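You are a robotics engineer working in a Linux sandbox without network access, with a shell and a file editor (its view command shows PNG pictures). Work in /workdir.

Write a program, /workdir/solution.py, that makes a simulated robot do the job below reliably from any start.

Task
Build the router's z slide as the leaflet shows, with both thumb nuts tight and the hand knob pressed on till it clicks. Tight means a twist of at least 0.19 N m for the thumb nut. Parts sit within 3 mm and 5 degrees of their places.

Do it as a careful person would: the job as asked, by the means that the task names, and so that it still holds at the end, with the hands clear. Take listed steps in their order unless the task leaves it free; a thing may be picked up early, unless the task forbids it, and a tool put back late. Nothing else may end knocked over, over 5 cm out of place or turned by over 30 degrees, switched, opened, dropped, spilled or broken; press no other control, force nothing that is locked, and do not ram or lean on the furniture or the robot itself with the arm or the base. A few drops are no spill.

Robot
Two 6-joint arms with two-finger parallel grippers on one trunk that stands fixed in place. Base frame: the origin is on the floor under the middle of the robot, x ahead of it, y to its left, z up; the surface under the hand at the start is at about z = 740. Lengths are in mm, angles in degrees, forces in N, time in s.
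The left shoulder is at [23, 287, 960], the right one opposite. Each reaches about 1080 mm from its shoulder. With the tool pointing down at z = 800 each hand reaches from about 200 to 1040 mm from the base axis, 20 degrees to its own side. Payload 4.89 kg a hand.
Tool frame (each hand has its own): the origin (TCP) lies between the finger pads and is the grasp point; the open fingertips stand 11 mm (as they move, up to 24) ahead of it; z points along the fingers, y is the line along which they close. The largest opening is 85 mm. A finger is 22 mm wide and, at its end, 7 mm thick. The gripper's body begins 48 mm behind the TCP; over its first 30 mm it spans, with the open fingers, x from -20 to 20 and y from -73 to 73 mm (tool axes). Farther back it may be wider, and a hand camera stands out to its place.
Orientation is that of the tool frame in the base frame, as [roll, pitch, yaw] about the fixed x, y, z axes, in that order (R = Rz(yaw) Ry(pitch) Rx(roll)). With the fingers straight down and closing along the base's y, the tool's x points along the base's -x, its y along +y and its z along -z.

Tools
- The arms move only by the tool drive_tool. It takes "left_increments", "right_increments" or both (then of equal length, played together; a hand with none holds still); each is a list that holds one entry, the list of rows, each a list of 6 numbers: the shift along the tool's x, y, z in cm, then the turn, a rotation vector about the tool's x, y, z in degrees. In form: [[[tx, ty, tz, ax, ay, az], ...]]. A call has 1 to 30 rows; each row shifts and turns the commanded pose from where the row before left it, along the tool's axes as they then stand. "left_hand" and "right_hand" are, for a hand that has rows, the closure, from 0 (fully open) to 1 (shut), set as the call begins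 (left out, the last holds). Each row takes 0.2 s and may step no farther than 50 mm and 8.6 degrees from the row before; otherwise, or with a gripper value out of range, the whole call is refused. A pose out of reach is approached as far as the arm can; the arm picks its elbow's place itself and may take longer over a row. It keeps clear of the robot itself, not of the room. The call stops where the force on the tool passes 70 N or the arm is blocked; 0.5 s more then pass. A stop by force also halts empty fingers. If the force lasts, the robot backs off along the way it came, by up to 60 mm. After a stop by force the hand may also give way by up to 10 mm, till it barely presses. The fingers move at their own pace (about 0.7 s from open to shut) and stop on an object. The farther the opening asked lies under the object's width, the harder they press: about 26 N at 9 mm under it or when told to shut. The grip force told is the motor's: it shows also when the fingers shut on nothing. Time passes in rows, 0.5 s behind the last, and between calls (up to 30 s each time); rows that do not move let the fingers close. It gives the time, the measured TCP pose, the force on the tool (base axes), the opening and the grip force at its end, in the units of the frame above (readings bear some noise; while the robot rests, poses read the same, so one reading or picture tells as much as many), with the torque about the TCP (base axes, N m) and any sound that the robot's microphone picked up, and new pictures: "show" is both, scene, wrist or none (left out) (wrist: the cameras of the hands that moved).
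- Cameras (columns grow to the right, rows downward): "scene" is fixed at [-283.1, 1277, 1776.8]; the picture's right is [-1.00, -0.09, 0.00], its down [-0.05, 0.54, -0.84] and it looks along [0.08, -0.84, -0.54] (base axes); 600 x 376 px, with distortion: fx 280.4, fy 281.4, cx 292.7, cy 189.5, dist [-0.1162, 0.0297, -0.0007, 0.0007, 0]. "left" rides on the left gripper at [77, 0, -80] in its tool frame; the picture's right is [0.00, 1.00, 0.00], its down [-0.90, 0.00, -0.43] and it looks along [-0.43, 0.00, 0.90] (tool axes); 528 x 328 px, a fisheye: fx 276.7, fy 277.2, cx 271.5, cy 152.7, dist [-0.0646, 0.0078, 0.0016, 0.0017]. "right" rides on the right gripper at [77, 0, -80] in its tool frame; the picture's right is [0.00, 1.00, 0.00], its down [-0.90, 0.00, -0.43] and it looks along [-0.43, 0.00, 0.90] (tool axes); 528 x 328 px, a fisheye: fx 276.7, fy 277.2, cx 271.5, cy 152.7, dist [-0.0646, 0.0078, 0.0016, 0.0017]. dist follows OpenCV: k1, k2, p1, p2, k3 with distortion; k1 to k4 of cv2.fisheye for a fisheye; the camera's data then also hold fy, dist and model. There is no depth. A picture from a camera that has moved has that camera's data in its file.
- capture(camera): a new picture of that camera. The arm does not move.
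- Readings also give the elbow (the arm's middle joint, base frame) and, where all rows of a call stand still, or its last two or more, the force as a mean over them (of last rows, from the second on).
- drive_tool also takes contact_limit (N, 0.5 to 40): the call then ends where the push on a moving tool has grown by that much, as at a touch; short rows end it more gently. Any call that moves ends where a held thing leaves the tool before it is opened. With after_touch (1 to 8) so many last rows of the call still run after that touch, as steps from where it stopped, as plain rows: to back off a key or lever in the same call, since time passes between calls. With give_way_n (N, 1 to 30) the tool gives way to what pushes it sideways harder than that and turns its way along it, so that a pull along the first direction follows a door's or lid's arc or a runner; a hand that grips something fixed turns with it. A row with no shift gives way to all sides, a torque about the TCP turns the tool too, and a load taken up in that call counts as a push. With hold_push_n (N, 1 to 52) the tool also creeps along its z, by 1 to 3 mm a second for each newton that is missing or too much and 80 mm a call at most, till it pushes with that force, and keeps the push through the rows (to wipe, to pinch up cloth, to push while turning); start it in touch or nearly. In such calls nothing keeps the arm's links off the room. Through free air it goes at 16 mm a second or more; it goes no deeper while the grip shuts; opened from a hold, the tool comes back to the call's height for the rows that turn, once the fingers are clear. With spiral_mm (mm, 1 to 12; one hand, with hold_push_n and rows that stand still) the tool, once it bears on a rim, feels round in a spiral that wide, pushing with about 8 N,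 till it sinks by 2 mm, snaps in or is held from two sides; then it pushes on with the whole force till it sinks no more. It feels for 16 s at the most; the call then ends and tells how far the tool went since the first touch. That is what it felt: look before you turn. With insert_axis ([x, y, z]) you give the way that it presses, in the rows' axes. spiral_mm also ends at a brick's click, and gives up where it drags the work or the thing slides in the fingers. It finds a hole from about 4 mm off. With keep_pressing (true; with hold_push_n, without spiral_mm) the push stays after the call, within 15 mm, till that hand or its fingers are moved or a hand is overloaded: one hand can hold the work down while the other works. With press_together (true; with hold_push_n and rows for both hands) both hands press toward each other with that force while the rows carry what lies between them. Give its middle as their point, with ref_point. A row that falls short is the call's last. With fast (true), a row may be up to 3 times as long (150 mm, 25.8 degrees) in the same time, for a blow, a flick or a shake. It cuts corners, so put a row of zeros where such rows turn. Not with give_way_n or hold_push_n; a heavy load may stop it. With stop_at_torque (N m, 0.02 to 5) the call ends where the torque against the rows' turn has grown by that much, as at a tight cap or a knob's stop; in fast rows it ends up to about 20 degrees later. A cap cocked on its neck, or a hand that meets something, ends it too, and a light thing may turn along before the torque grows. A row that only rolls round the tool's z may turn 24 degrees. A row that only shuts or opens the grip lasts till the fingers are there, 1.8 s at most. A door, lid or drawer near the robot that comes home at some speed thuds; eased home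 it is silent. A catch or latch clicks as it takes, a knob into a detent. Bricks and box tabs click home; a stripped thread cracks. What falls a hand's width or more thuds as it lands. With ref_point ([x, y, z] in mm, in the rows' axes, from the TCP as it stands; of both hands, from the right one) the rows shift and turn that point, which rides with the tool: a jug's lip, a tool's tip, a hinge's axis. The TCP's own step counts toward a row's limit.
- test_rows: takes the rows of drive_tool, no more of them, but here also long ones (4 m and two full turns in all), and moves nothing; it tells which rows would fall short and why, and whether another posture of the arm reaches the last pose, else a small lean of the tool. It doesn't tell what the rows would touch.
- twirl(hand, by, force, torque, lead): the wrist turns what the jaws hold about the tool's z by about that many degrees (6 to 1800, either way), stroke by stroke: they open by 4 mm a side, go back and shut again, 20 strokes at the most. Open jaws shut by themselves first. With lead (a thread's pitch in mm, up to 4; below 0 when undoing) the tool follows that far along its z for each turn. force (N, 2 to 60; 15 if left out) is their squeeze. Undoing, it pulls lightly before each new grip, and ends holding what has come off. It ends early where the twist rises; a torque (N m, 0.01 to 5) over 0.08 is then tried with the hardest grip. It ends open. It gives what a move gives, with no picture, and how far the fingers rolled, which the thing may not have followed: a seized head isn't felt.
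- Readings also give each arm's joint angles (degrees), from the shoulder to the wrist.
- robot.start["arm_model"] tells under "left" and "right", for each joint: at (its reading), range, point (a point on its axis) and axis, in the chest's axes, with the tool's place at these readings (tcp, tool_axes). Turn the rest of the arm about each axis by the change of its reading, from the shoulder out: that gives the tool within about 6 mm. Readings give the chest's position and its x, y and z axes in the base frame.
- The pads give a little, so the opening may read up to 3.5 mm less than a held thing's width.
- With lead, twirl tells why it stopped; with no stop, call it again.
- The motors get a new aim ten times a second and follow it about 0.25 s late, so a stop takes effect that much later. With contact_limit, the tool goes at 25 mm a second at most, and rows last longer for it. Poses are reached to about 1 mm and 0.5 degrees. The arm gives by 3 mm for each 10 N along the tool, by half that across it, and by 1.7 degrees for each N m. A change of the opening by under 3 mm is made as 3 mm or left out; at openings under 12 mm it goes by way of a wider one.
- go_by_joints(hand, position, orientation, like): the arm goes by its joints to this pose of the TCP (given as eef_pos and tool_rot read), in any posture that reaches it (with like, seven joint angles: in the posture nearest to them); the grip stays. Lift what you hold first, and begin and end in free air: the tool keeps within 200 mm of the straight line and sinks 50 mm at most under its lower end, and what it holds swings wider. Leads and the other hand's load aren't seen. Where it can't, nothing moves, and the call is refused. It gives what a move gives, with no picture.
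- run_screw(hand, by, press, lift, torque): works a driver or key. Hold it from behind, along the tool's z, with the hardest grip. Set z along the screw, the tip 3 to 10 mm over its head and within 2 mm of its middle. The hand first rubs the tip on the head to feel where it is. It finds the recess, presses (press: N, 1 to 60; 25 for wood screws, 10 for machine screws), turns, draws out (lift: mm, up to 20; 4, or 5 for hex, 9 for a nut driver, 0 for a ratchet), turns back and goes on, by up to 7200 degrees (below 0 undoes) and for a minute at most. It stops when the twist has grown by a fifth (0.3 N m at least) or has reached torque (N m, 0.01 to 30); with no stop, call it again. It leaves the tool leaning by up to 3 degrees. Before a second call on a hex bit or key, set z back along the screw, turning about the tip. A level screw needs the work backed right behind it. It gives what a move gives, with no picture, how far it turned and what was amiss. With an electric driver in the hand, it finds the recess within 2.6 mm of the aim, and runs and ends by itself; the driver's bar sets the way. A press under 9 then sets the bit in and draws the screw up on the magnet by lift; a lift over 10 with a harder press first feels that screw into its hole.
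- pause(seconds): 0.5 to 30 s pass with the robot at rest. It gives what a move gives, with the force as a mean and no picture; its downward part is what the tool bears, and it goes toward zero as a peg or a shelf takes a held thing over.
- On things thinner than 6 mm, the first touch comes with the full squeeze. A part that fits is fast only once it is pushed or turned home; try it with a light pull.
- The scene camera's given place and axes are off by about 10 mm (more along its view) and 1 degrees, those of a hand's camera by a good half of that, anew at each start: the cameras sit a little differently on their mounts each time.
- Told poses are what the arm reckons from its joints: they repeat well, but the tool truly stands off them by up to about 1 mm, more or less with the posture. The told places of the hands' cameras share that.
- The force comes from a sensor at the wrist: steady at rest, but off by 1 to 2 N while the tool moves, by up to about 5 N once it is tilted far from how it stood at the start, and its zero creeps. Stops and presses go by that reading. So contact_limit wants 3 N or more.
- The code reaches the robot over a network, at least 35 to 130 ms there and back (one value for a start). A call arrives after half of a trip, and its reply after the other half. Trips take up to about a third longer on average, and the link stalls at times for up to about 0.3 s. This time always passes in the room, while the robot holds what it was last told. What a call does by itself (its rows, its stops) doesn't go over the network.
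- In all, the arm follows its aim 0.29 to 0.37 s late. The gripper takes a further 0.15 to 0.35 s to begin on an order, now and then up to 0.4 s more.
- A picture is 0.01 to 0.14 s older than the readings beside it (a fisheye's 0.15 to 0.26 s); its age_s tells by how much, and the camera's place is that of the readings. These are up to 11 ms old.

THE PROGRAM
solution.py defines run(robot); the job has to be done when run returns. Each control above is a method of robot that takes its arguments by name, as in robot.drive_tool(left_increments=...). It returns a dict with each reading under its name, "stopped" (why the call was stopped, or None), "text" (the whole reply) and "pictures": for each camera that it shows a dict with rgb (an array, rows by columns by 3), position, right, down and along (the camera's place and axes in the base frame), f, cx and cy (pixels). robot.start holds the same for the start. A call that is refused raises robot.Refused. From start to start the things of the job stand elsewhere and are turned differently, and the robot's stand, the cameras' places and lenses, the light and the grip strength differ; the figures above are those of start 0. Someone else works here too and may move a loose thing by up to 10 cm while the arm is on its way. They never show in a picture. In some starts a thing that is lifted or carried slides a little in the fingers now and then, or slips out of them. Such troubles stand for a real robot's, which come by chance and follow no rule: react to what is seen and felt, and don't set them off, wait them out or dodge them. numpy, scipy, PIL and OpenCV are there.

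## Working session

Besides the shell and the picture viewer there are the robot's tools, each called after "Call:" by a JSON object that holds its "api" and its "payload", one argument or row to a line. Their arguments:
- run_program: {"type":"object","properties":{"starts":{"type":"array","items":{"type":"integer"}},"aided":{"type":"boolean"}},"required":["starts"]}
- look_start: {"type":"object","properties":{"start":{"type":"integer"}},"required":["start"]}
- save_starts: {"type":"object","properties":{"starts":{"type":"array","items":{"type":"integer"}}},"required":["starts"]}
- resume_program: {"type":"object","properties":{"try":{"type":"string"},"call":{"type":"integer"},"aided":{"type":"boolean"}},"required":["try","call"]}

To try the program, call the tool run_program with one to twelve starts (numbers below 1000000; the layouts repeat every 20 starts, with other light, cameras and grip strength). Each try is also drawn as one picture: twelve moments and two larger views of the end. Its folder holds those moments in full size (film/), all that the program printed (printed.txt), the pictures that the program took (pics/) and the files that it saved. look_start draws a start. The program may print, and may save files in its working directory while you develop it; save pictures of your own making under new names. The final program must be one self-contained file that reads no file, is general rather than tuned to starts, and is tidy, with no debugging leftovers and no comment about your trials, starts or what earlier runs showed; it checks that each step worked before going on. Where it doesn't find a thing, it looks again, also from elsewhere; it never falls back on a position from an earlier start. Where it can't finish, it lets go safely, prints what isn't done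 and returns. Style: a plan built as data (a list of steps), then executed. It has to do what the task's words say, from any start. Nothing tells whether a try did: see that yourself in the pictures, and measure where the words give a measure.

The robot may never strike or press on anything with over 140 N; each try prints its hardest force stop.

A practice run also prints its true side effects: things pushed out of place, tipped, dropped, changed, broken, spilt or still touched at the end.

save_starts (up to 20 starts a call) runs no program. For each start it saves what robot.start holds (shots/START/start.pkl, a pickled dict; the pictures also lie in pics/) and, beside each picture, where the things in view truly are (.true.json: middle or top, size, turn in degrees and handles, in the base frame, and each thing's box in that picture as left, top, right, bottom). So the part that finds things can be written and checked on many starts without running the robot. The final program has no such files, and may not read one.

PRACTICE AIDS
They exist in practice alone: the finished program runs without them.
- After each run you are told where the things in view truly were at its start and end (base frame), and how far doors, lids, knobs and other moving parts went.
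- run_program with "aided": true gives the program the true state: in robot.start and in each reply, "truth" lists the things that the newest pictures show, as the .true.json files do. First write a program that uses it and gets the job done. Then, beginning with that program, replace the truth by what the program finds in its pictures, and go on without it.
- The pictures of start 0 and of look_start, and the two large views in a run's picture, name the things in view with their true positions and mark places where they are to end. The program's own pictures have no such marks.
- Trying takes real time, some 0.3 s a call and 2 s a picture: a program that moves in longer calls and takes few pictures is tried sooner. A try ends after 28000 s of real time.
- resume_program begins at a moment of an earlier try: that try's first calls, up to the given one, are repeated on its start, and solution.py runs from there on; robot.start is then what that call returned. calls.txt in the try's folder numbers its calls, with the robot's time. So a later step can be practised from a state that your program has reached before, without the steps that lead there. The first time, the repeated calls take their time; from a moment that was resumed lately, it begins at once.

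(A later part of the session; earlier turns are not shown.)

View /workdir/v/a.png

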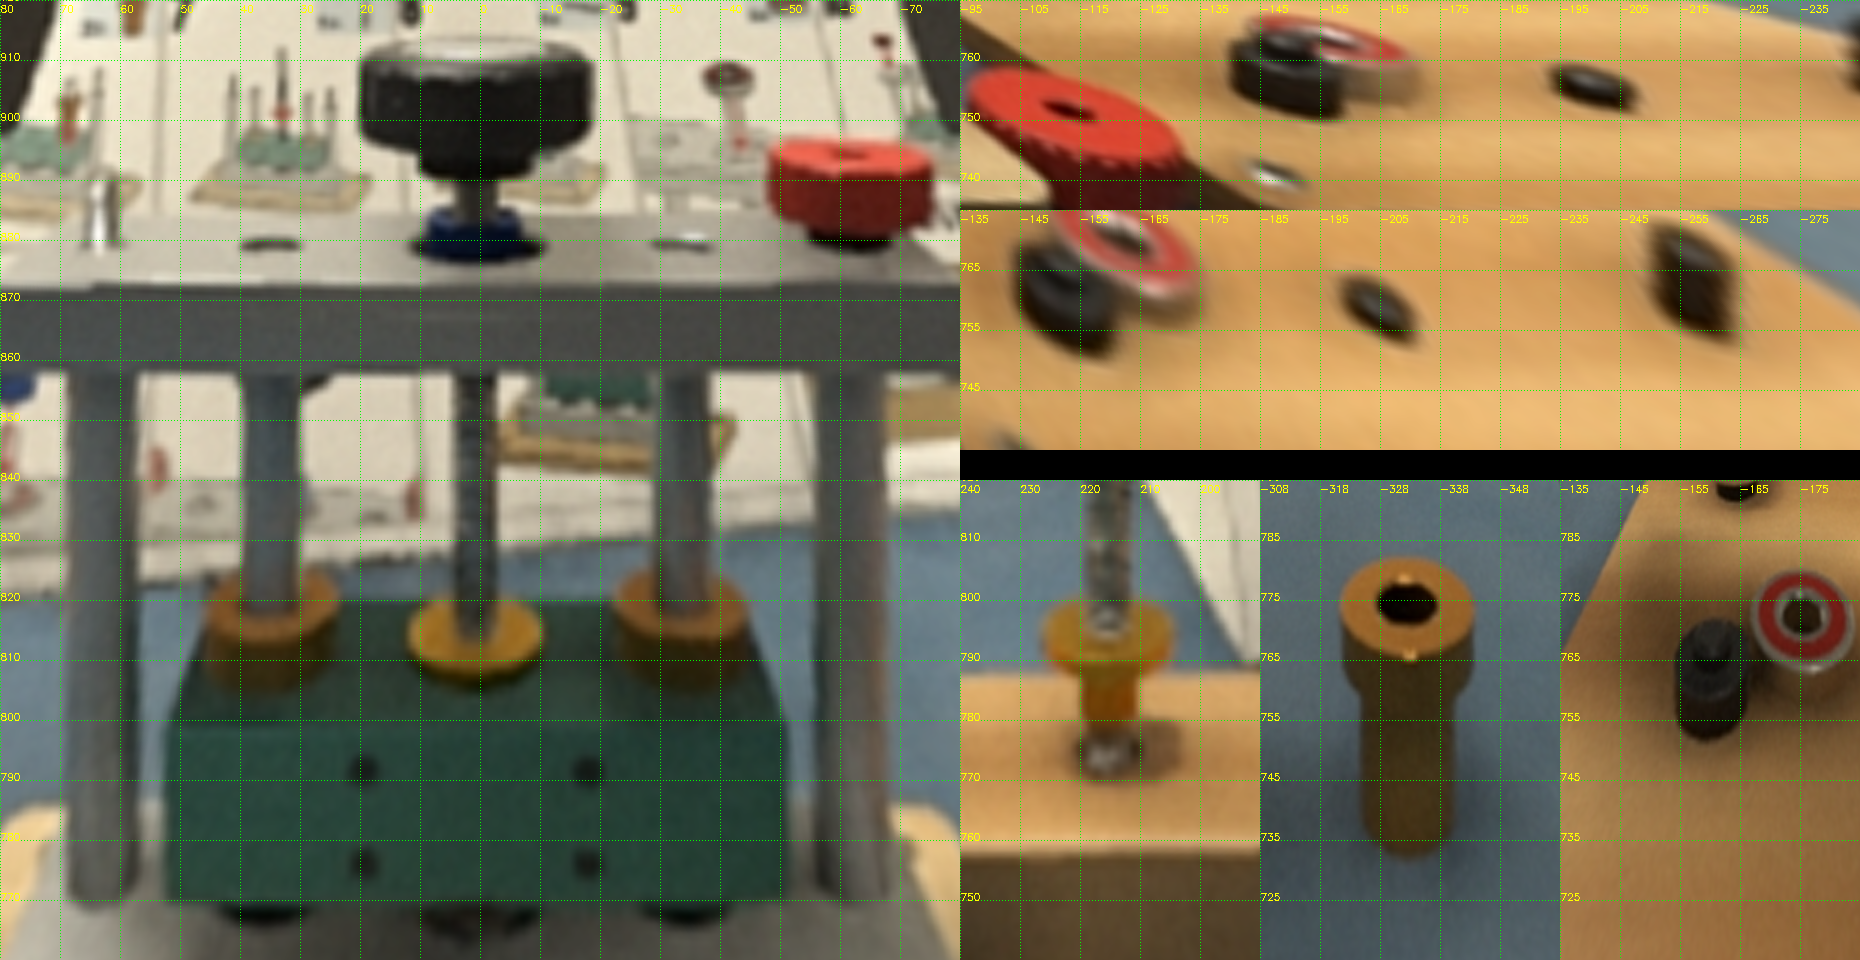

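```bash
cd /workdir && ls -R dev | head -50 && ls runs
```

```text
dev:
ba.py
e1.py
e2.py
e3.py
e4.py
e5.py
edge0.py
g1.py
g2.py
g3.py
g4.py
leafv.py
lib0.py
lib1.py
logger.py
m1r.npy
pk.py
t1.py
vis0.py
002_start1
003_start1
004_start1
005_start1
006_start1
007_start1
008_start1
009_start1
010_start1
011_start1
```

```bash
cd /workdir && cat dev/vis0.py dev/edge0.py dev/lib1.py dev/logger.py dev/pk.py
```

```text
import numpy as np, cv2, pickle, glob
from scipy.spatial.transform import Rotation as Rot
from scipy.optimize import least_squares
from scipy import ndimage as ndi
np.set_printoptions(suppress=True, precision=2, linewidth=200)
class View:
    def __init__(s, pic, mount=np.zeros(6)):
        s.pic=pic; s.rgb=pic['rgb']
        A=np.array([pic['right'],pic['down'],pic['along']],float).T
        u,_,vt=np.linalg.svd(A); s.R0=u@vt; s.p0=np.array(pic['position'],float)
        s.f=np.array([pic['f'],pic['fy']]); s.c=np.array([pic['cx'],pic['cy']]); s.k=np.array(pic['dist'])
        s.set(mount)
    def set(s,m):
        s.p=s.p0+s.R0@m[:3]; s.R=s.R0@Rot.from_rotvec(m[3:],degrees=True).as_matrix()
    def proj(s,X):
        q=(np.asarray(X,float)-s.p)@s.R
        r=np.hypot(q[...,0],q[...,1])+1e-12; t=np.arctan2(r,q[...,2]); t2=t*t
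        td=t*(1+t2*(s.k[0]+t2*(s.k[1]+t2*(s.k[2]+t2*s.k[3]))))
        return q[...,:2]*(td/r)[...,None]*s.f+s.c
    def ray(s,uv):
        d=(np.asarray(uv,float)-s.c)/s.f; td=np.hypot(d[...,0],d[...,1])+1e-12; t=td.copy()
        for i in range(8):
            t2=t*t; t=td/(1+t2*(s.k[0]+t2*(s.k[1]+t2*(s.k[2]+t2*s.k[3]))))
        return np.concatenate([d*(np.sin(t)/td)[...,None],np.cos(t)[...,None]],-1)@s.R.T
    def onz(s,uv,z):
        d=s.ray(uv); return s.p+d*((z-s.p[2])/d[...,2])[...,None]
    def plane(s,o,a,b,na,nb,res):
        g=np.array(o,float)+np.arange(na)[None,:,None]*res*np.array(a,float)+np.arange(nb)[:,None,None]*res*np.array(b,float)
        uv=s.proj(g).astype(np.float32)
        return cv2.remap(s.rgb,uv[...,0],uv[...,1],cv2.INTER_CUBIC)
def load(f): return pickle.load(open(f,'rb'))
from vis0 import *
def circ(c,r,n=24,a0=0,a1=360):
    a=np.radians(np.linspace(a0,a1,n,endpoint=False)); u=np.stack([np.cos(a),np.sin(a),0*a],1)
    return np.array(c)+r*u, np.stack([-u[:,1],u[:,0],0*a],1)
def seg(a,b,n=10,m=.08):
    a=np.array(a,float);b=np.array(b,float); t=np.linspace(m,1-m,n)[:,None]
    return a+(b-a)*t, np.tile((b-a)/np.linalg.norm(b-a),(n,1))
def cyl(c,r,z0,z1,eye,n=8):
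    d=np.array(eye[:2])-c[:2]; L=np.linalg.norm(d); d/=L; s=r/L; q=np.sqrt(max(1-s*s,0)); o=[]
    for k in (1,-1):
        p=np.array(c[:2])+r*(d*s+k*q*np.array([-d[1],d[0]])); o.append(seg([*p,z0],[*p,z1],n))
    return cat(o)
def boxsil(hx,hy,z0,z1,eye,n=10,both=True,m=.08):
    o=[]
    for s in (1,-1):
        o.append(seg([s*hx,-hy,z1],[s*hx,hy,z1],2*n,m/2)); o.append(seg([-hx,s*hy,z1],[hx,s*hy,z1],n,m))
        if s*eye[0]>hx+25: o.append(seg([s*hx,-hy,z0],[s*hx,hy,z0],2*n,m/2))
        if s*eye[1]>hy+25: o.append(seg([-hx,s*hy,z0],[hx,s*hy,z0],n,m))
    return cat(o)
def cat(L): return np.vstack([a for a,b in L]),np.vstack([b for a,b in L])
def place(PT,x,y,z,yaw):
    R=Rot.from_euler('z',yaw,degrees=True).as_matrix(); return PT[0]@R.T+[x,y,z],PT[1]@R.T
def local(p,x,y,z,yaw): return (p-[x,y,z])@Rot.from_euler('z',yaw,degrees=True).as_matrix()
def measure(v,P,T,r):
    uv=v.proj(P); t=v.proj(P+T*.1)-uv; t/=np.linalg.norm(t,axis=1)[:,None]+1e-12; n=np.stack([-t[:,1],t[:,0]],1)
    s=np.arange(-r-1,r+1.01,.25); im=v.rgb.astype(np.float32); prof=0
    for k in (-1,0,1):
        g=(uv[:,None]+s[None,:,None]*n[:,None]+k*t[:,None]).astype(np.float32)
        prof=prof+cv2.remap(im,g[...,0],g[...,1],cv2.INTER_CUBIC)/3
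    d=np.linalg.norm(ndi.gaussian_filter1d(prof,2,axis=1,order=1,mode='nearest'),axis=2)*4
    i=d[:,4:-4].argmax(1)+4; j=np.arange(len(i)); a,b,c=d[j,i-1],d[j,i],d[j,i+1]
    off=s[i]+.25*np.clip(.5*(a-c)/(a-2*b+c-1e-9),-1,1)
    ok=(b>8)&(b>=a)&(b>=c)&(uv>3).all(1)&(uv<[524,324]).all(1)
    return uv+off[:,None]*n,n,ok
def fit(V,model,x0,radii,prior=None):
    x=np.array(x0,float)
    for r in radii:
        M=[]
        for i,v in enumerate(V):
            P,T=model(x,i,True); M.append(measure(v,P,T,r))
        def res(x):
            o=[]
            for i,v in enumerate(V):
                P,T=model(x,i,False); q,n,ok=M[i]; o.append((((v.proj(P)-q)*n).sum(1))[ok])
            if prior is not None: o.append(prior(x))
            return np.concatenate(o)
        x=least_squares(res,x,loss='cauchy',f_scale=max(.3,r/5),max_nfev=12).x
    e=res(x); return x,e
def draw(v,P,sc=3):
    im=cv2.resize(v.rgb[...,::-1],None,fx=sc,fy=sc,interpolation=cv2.INTER_CUBIC)
    for u in v.proj(P): cv2.circle(im,tuple(np.round(((u+.5)*sc-.5)*16).astype(int)),16,(255,0,255),-1,cv2.LINE_AA,4)
    return im
import numpy as np, cv2, pickle
from scipy.spatial.transform import Rotation as Rot
np.set_printoptions(suppress=True, precision=2, linewidth=200)
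DOWN = np.array([[-1., 0, 0], [0, 1, 0], [0, 0, -1]])
def rz(a): return Rot.from_euler('z', a, degrees=True).as_matrix()
def ry(a): return Rot.from_euler('y', a, degrees=True).as_matrix()
CAM = np.array([77., 0, -80]); Z = np.array([0, 0, 1.]); STILL = [[0.] * 6]
class Arm:
    def __init__(s, robot, side):
        s.robot, s.side = robot, side
        s.last = robot.start; s.n = 0; s.sync()
    def sync(s, free=True):
        if not free: s.n = 0
        g = 1 / (s.n + 1)
        if s.n == 0: s.cp, s.cR = s.p, s.R
        s.cp = s.cp + g * (s.p - s.cp)
        s.cR = s.cR @ Rot.from_rotvec(g * Rot.from_matrix(s.cR.T @ s.R).as_rotvec()).as_matrix()
        if free: s.n += 1
    @property
    def p(s): return np.array(s.last[s.side + '_eef_pos'], float)
    @property
    def R(s): return Rot.from_euler('xyz', s.last[s.side + '_tool_rot'], degrees=True).as_matrix()
    @property
    def f(s): return np.array(s.last[s.side + '_wrist_force'], float)
    @property
    def tq(s): return np.array(s.last[s.side + '_wrist_torque'], float)
    @property
    def w(s): return s.last[s.side + '_grip_width']
    def drive(s, rows, hand=None, **kw):
        a = {s.side + '_increments': [rows]}
        if hand is not None: a[s.side + '_hand'] = float(np.clip(1 - hand / 85, 0, 1))
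        s.last = s.robot.drive_tool(**a, **kw)
        return s.last
    def go(s, p, R=None, step=40., turn=8., hand=None, free=True, **kw):
        p0, R0 = s.cp, s.cR
        R = R0 if R is None else R
        p = np.array(p, float)
        rv = Rot.from_matrix(R0.T @ R).as_rotvec(degrees=True)
        n = int(max(1, np.ceil(np.linalg.norm(p - p0) / step), np.ceil(np.linalg.norm(rv) / turn)))
        rows = [[float(v) for v in (*((R0 @ Rot.from_rotvec(rv * i / n, degrees=True).as_matrix()).T @ (p - p0) / n / 10), *(rv / n))] for i in range(n)] + STILL
        for i in range(0, len(rows), 30):
            r = s.drive(rows[i:i + 30], hand, **kw)
            if r['stopped']:
                u = (p - p0) / np.linalg.norm(p - p0); s.cp = p0 + u * ((s.p - p0) @ u)
                return False
        s.cp, s.cR = p, R
        if free: s.sync()
        return True
    def snap(s, name):
        r = s.robot.capture(camera=s.side)
        pickle.dump(dict(pic=r['pictures'][s.side], p=s.p, R=s.R, w=s.w, truth=r.get('truth')), open(name + '.pkl', 'wb'))
        s.truth = r.get('truth')
    def say(s, tag):
        x = [x for x in s.last['text'].split('\n') if not x.startswith(('left_', 'right_', 'chest', 'clock')) and 'joints allow' not in x and 'as was asked' not in x]
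        print(tag, f"t={s.last['clock']:.0f} p={s.p} f={s.f} tq={s.tq} w={s.w} g={s.last[s.side+'_grasp_force']}", 'TOUCH' if s.last['stopped'] else '', *x)


class _Log:
    def __init__(s, robot):
        s._r = robot; s.start = robot.start; s.Refused = robot.Refused; s._f = open('log.txt', 'w'); s._n = 0; s._k = 0; s._last = robot.start
    def __getattr__(s, name):
        def call(**kw):
            import pickle
            r = getattr(s._r, name)(**kw); s._n += 1
            side = 'left' if 'left_increments' in kw or kw.get('hand') == 'left' or kw.get('camera') == 'left' else 'right'
            a = {k: v for k, v in kw.items() if not k.endswith('increments') and k not in ('hand', 'camera')}
            if side + '_increments' in kw:
                rows = np.array(kw[side + '_increments'][0]); a['d'] = (rows[:, :3].sum(0) * 10).round(1).tolist(); a['n'] = len(rows)
            x = [x for x in r['text'].split('\n') if not x.startswith(('left_', 'right_', 'chest', 'clock')) and 'joints allow' not in x]
            x = ' '.join(x).replace("the force on the tool changed by as much as was asked; the commanded pose now lies on the row's line, as far along as the tool got", 'TOUCH')
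            g = lambda k: r.get(side + '_' + k)
            aa = ' '.join(f"{k.replace(side + '_', '')}={round(v, 2) if isinstance(v, float) else v}" for k, v in a.items())
            for c, p in r.get('pictures', {}).items():
                pickle.dump(dict(pic=p, side=c, truth=r.get('truth'), read={k: v for k, v in r.items() if k not in ('pictures', 'text', 'truth')}), open(f'p{s._n}.pkl', 'wb'))
            if name == 'capture': s._f.write(f"{s._n} {side[0]} PIC {x}\n")
            else: s._f.write(f"{s._n} {side[0]} {name[:5]} {aa} -> t={r.get('clock')} p={g('eef_pos')} r={g('tool_rot')} f={g('wrist_force')} w={g('grip_width')} g={g('grasp_force')} {x}\n".replace(', ', ','))
            s._f.flush()
            return r
        return call


_run = run


def run(robot):
    import builtins
    log = _Log(robot); old = builtins.print
    def both(*a, **k):
        old(*a, file=log._f); log._f.flush()
    globals()['print'] = both
    try:
        _run(log)
    finally:
        log._f.close()
import pickle,cv2,glob,sys,numpy as np
# pk.py rundir out scale cols names...
d,out,sc,cols=sys.argv[1],sys.argv[2],float(sys.argv[3]),int(sys.argv[4])
ims=[]
for n in sys.argv[5:]:
    crop=None
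    if ':' in n: n,crop=n.split(':'); crop=[int(v) for v in crop.split(',')]
    im=pickle.load(open(f'{d}/{n}.pkl','rb'))['pic']['rgb'][::-1,::-1,::-1]
    if crop: im=im[crop[1]:crop[3],crop[0]:crop[2]]
    im=cv2.resize(im,None,fx=sc,fy=sc,interpolation=cv2.INTER_CUBIC)
    cv2.putText(im,n,(5,20),0,.7,(0,255,255),2); ims.append(im)
while len(ims)%cols: ims.append(ims[0]*0)
cv2.imwrite(f'v/{out}.png',np.vstack([np.hstack(ims[i:i+cols]) for i in range(0,len(ims),cols)]))
```

```bash
cd /workdir && cat dev/e5.py dev/g2.py && cat tab.py && python3 tab.py | head -60; ls v
```

```text
B = np.array([594.6, .65]); TIP = 24.2
def P(xy, z): return np.array([xy[0], xy[1], z])
def pick(a, xy, ztip, yaw, w, name, up=940, shut=0):
    R = rz(yaw) @ DOWN
    a.go(P(a.cp, max(a.cp[2], 940)))
    a.go(P(xy, 940), R, hand=w + 16)
    a.go(P(xy, ztip + TIP + 45)); a.snap(name + '_pre')
    a.go(P(xy, ztip + TIP), contact_limit=8)
    a.drive(STILL, hand=shut)
    a.go(P(xy, up)); print(name, a.w, a.last[a.side + '_grasp_force'])
def put(a, xy, z0, z1, yaw, name, lim=6, up=960, sp=2):
    R = rz(yaw) @ DOWN
    a.go(P(a.cp, up)); a.go(P(xy, up), R)
    a.go(P(xy, z0 + TIP + 5)); a.snap(name + '_hov')
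    ok = a.go(P(xy, z1 + TIP), step=3, contact_limit=lim, free=False); a.say(name + ' in')
    if not ok and a.p[2] > z0 + TIP - sp:
        a.drive(STILL * 3, hold_push_n=10, spiral_mm=4); a.say(name + ' spiral'); a.sync(False)
    print('   depth', round(z0 + TIP - a.p[2], 1))
def rel(a, w, name, up=960):
    a.drive(STILL, hand=w + 8)
    if 'heard' in a.last['text']: a.say(name + ' open')
    a.snap(name + '_rel')
    a.go(P(a.cp, up))
def park(a):
    a.go(P(a.cp, 1000)); a.go([450, 400 if a.side == 'left' else -400, 1000], DOWN)
def rodtop(a, s):
    c = [t['centre'] for t in a.truth if t['name'] == 'guide rod' and abs(t['centre'][1] - 34 * s) < 9][0]
    print('rod', c)
    return B + [0, 34 * s] + 1.8 * (np.array(c[:2]) - [595, 34 * s])
def tr(a, names):
    print([(t['name'][:9], *t['centre'], t['yaw'], t['tilt']) for t in a.last['truth'] if t['name'] in names and t['centre'][2] > 800])
def run(robot):
    a = Arm(robot, 'right'); l = Arm(robot, 'left')
    o = np.array([-.3, .6])
    rel(a, 40, 'br')
    pick(a, o + [589, -178], 750, 45, 22, 'b2')
    put(a, B, 905 + 2, 876, 90, 'b2'); rel(a, 22, 'b2'); tr(a, ['ball bearing'])
    for k, (xy, s) in enumerate([([535, -267], -1), ([565, -109], 1)]):
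        pick(a, o + xy, 744, 90, 26, f'n{k}')
        put(a, B + [0, 62 * s], 892 + 4, 880, 90, f'n{k}', sp=-5); a.snap(f'n{k}_on'); tr(a, ['thumb nut'])
        for i in range(3):
            a.last = robot.twirl(hand='right', by=1800, lead=1.0, torque=0.3); a.say('twirl'); tr(a, ['thumb nut'])
            if a.p[2] < 884 + TIP + 1: break
        a.sync(False); a.snap(f'n{k}_end'); a.go(P(a.cp, 960))
    pick(a, o + [387, -17], 742, 0, 16, 'sp')
    put(a, B, 905 + 2, 880, 90, 'sp'); rel(a, 16, 'sp'); tr(a, ['spacer'])
    pick(a, o + [349, 43], 744, 0, 38, 'kn')
    put(a, B, 905 + 4, 890, 90, 'kn', sp=-5); tr(a, ['hand knob'])
    for f in (15, 25, 35):
        a.drive(STILL * 8, hold_push_n=f); a.say(f'push {f}'); tr(a, ['hand knob'])
        if 'click' in a.last['text']: break
    a.sync(False)
    rel(a, 38, 'kn'); tr(a, ['hand knob'])
    a.go([500, 0, 930], ry(-40) @ DOWN, hand=85); a.snap('final')
    print('end')
import sys; sys.path.insert(0,'dev')
from edge0 import *
fs=[f'runs/005_start1/c{i}.pkl' for i in range(14)]+['runs/005_start1/g0.pkl','runs/004_start1/base0.pkl','runs/004_start1/base1.pkl']
V=[View(load(f)['pic']) for f in fs]
names='x y yaw zp phx phy zb bhx bhy rp yh rh yp rpost zs ztab'.split()
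x0=[2,-5,-2,.8,-.2,.8, 595,0,0,752,50,95,774,20,74,11.5,34,5.5,62,6,867,740]
eyes={}
def model(x,i,new):
    v=V[i]; v.set(x[:6]); X,Y,yaw,zp,phx,phy,zb,bhx,bhy,rp,yh,rh,yp,rpost,zs,zt=x[6:22]
    if new: eyes[i]=local(v.p,X,Y,0,yaw)
    e=eyes[i]; e2=local(v.p,X,Y,0,yaw)
    L=[boxsil(50,95,zt,zp,e,m=.16),boxsil(20,74,zp,zb,e)]
    L[0]=(L[0][0]*[phx/50,phy/95,1],L[0][1]); L[1]=(L[1][0]*[bhx/20,bhy/74,1],L[1][1])
    L+=[circ([0,0,zb],rp)]
    for s in(1,-1): L+=[circ([0,s*yh,zb],rh,12),cyl([0,s*yp],rpost,zb,zs,e2)]
    return place(cat(L),X,Y,0,yaw)
x,e=fit(V,model,x0,[6,4,3,2,1.5,1.5])
print(x[:6],dict(zip(names,x[6:].round(2).tolist())),np.median(abs(e)),len(e))
np.save('dev/m1r.npy',x[:6])
ims=[draw(V[i],model(x,i,True)[0],1.7) for i in (0,2,10,12)]
cv2.imwrite('v/a.png',np.vstack([np.hstack(ims[:2]),np.hstack(ims[2:])]))
for i in range(len(V)):
    def mod(y,j,new): return model(np.r_[x[:6],y[:2],y[3],x[9:]]+np.r_[np.zeros(9),y[2],0,0,y[2],np.zeros(7),y[2],y[2]],i,new)
    y,e=fit([V[i]],mod,[x[6],x[7],0,x[8]],[2,1.5]); print(i,y,np.median(abs(e)).round(2))
import json,pickle
for s in range(20):
    T={}
    for c in ['left','right','scene']:
        for t in json.load(open(f'shots/{s}/pics/000_{c}.true.json'))['things']:
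            T[(t['name'],tuple(t['centre']))]=t
    d=pickle.load(open(f'shots/{s}/start.pkl','rb'))
    print('== start',s,d['left_eef_pos'],d['right_eef_pos'],d['chest position'])
    for k in sorted(T):
        t=T[k]; print('   ',t['name'],t['centre'],t['size'] if s<2 or 'leaf' in t['name'] else '',t['yaw'],t['tilt'],t['foot_top_z'],{a:b for a,b in t.items() if a not in('name','centre','size','yaw','tilt','foot_top_z','box')} or '')
== start 0 [541.3, 146.1, 1146.2] [596.8, -306.1, 1107.6] [0.1, -0.1, 960.0]
    ball bearing [783.0, -206.0, 755.0] [22.0, 22.0, 7.0] -83.0 19 [747.0, 762.0] 
    ball bearing [827.0, -178.0, 752.0] [22.0, 22.0, 7.0] -86.0 0 [748.0, 755.0] 
    carriage [716.0, 241.0, 754.0] [96.0, 36.0, 28.0] 9.0 0 [740.0, 768.0] 
    flanged bush [691.0, -72.0, 757.0] [22.0, 22.0, 35.0] 165.0 0 [740.0, 775.0] 
    flanged bush [991.0, -247.0, 757.0] [22.0, 22.0, 35.0] -39.0 0 [740.0, 775.0] 
    guide rod [845.0, 160.0, 809.0] [10.0, 10.0, 122.0] -90.0 0 [748.0, 870.0] 
    guide rod [845.0, 270.0, 809.0] [10.0, 10.0, 122.0] -90.0 0 [748.0, 870.0] 
    hand knob [870.0, -14.0, 750.0] [38.0, 38.0, 20.0] -6.0 0 [740.0, 760.0] 
    lead screw [845.0, 215.0, 816.0] [22.0, 22.0, 136.0] -90.0 0 [748.0, 884.0] 
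    rubber buffer [792.0, -262.0, 753.0] [20.0, 20.0, 10.0] 91.0 0 [748.0, 758.0] 
    rubber buffer [881.0, 42.0, 745.0] [20.0, 20.0, 10.0] -39.0 0 [740.0, 750.0] 
    spacer [685.0, -126.0, 745.0] [16.0, 16.0, 10.0] -65.0 0 [740.0, 750.0] 
    thumb nut [627.0, -21.0, 748.0] [26.0, 26.0, 15.0] 125.0 0 [740.0, 755.0] 
    thumb nut [660.0, -209.0, 748.0] [26.0, 26.0, 15.0] -152.0 0 [740.0, 755.0] 
    top bridge [653.0, 48.0, 747.0] [148.0, 40.0, 14.0] 11.0 0 [740.0, 754.0] 
== start 1 [609.0, 195.6, 1060.9] [555.6, -261.0, 1120.0] [0.1, -0.1, 959.9]
    ball bearing [589.0, -178.0, 752.0] [22.0, 22.0, 7.0] -77.0 0 [748.0, 755.0] 
    ball bearing [640.0, -160.0, 760.0] [22.0, 22.0, 7.0] -90.0 0 [756.0, 763.0] 
    carriage [549.0, 251.0, 754.0] [96.0, 36.0, 28.0] 166.0 0 [740.0, 768.0] 
    flanged bush [407.0, -333.0, 757.0] [22.0, 22.0, 35.0] -105.0 0 [740.0, 775.0] 
    flanged bush [673.0, -57.0, 757.0] [22.0, 22.0, 35.0] 175.0 0 [740.0, 775.0] 
    guide rod [645.0, 160.0, 809.0] [10.0, 10.0, 122.0] -90.0 0 [748.0, 870.0] 
    guide rod [645.0, 270.0, 809.0] [10.0, 10.0, 122.0] -90.0 0 [748.0, 870.0] 
    hand knob [349.0, 43.0, 750.0] [38.0, 38.0, 20.0] 117.0 0 [740.0, 760.0] 
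    lead screw [645.0, 215.0, 816.0] [22.0, 22.0, 136.0] -90.0 0 [748.0, 884.0] 
    rubber buffer [442.0, -275.0, 745.0] [20.0, 20.0, 10.0] -133.0 0 [740.0, 750.0] 
    rubber buffer [498.0, -13.0, 745.0] [20.0, 20.0, 10.0] -92.0 0 [740.0, 750.0] 
    slide leaflet [859.0, -8.0, 873.0] [420.0, 193.0, 265.0] -80.0 0 [740.0, 1005.0] 
    spacer [387.0, -17.0, 745.0] [16.0, 16.0, 10.0] -16.0 0 [740.0, 750.0] 
    thumb nut [535.0, -267.0, 748.0] [26.0, 26.0, 15.0] 133.0 0 [740.0, 755.0] 
    thumb nut [565.0, -109.0, 748.0] [26.0, 26.0, 15.0] -131.0 0 [740.0, 755.0] 
    top bridge [474.0, 140.0, 747.0] [148.0, 40.0, 14.0] -160.0 0 [740.0, 754.0] 
== start 2 [511.5, 229.3, 1146.4] [614.2, -297.9, 1100.5] [0.1, 0.2, 960.1]
    ball bearing [692.0, -210.0, 754.0]  -80.0 15 [747.0, 761.0] 
    ball bearing [720.0, -155.0, 752.0]  -91.0 0 [748.0, 755.0] 
    carriage [520.0, -30.0, 754.0]  169.0 0 [740.0, 768.0] 
    flanged bush [781.0, -19.0, 757.0]  -153.0 0 [740.0, 775.0] 
    flanged bush [785.0, -322.0, 757.0]  -3.0 0 [740.0, 775.0] 
    guide rod [745.0, 160.0, 809.0]  -90.0 0 [748.0, 870.0] 
    guide rod [745.0, 270.0, 809.0]  -90.0 0 [748.0, 870.0] 
    hand knob [528.0, -316.0, 750.0]  72.0 0 [740.0, 760.0] 
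    lead screw [745.0, 215.0, 816.0]  -90.0 0 [748.0, 884.0] 
    rubber buffer [755.0, -73.0, 745.0]  -89.0 0 [740.0, 750.0] 
    rubber buffer [900.0, -281.0, 745.0]  44.0 0 [740.0, 750.0] 
    spacer [614.0, -86.0, 745.0]  -109.0 0 [740.0, 750.0] 
    thumb nut [655.0, 112.0, 748.0]  -126.0 0 [740.0, 755.0] 
    thumb nut [820.0, -159.0, 748.0]  164.0 0 [740.0, 755.0] 
    top bridge [824.0, 124.0, 747.0]  89.0 0 [740.0, 754.0] 
== start 3 [617.8, 237.4, 1117.7] [531.2, -178.5, 1122.0] [0.2, -0.1, 959.9]
    ball bearing [785.0, -126.0, 755.0]  -83.0 24 [747.0, 764.0] 
    ball bearing [838.0, -125.0, 756.0]  -84.0 28 [746.0, 765.0] 
    carriage [708.0, 195.0, 754.0]  -80.0 0 [740.0, 768.0] 
    flanged bush [687.0, 1.0, 757.0]  56.0 0 [740.0, 775.0] 
    flanged bush [880.0, -19.0, 757.0]  -150.0 0 [740.0, 775.0] 
    guide rod [845.0, 210.0, 809.0]  -90.0 0 [748.0, 870.0] 
    guide rod [845.0, 320.0, 809.0]  -90.0 0 [748.0, 870.0] 
    hand knob [640.0, -142.0, 750.0]  -5.0 0 [740.0, 760.0] 
    lead screw [845.0, 265.0, 816.0]  -90.0 0 [748.0, 884.0] 
    rubber buffer [597.0, 136.0, 745.0]  -100.0 0 [740.0, 750.0] 
a.png
b.png
c.png
leaf0.png
leaf1.png
leaf2.png
leaf3.png
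m0.png
m1.png
m2.png
m3.pngTraceback (most recent call last):
  File "/workdir/tab.py", line 10, in <module>
    t=T[k]; print('   ',t['name'],t['centre'],t['size'] if s<2 or 'leaf' in t['name'] else '',t['yaw'],t['tilt'],t['foot_top_z'],{a:b for a,b in t.items() if a not in('name','centre','size','yaw','tilt','foot_top_z','box')} or '')
            ~~~~~^^^^^^^^^^^^^^^^^^^^^^^^^^^^^^^^^^^^^^^^^^^^^^^^^^^^^^^^^^^^^^^^^^^^^^^^^^^^^^^^^^^^^^^^^^^^^^^^^^^^^^^^^^^^^^^^^^^^^^^^^^^^^^^^^^^^^^^^^^^^^^^^^^^^^^^^^^^^^^^^^^^^^^^^^^^^^^^^^^^^^^^^^^^^^^^^^^^^^^^^^^^^^^^^^^^^^
BrokenPipeError: [Errno 32] Broken pipe
```

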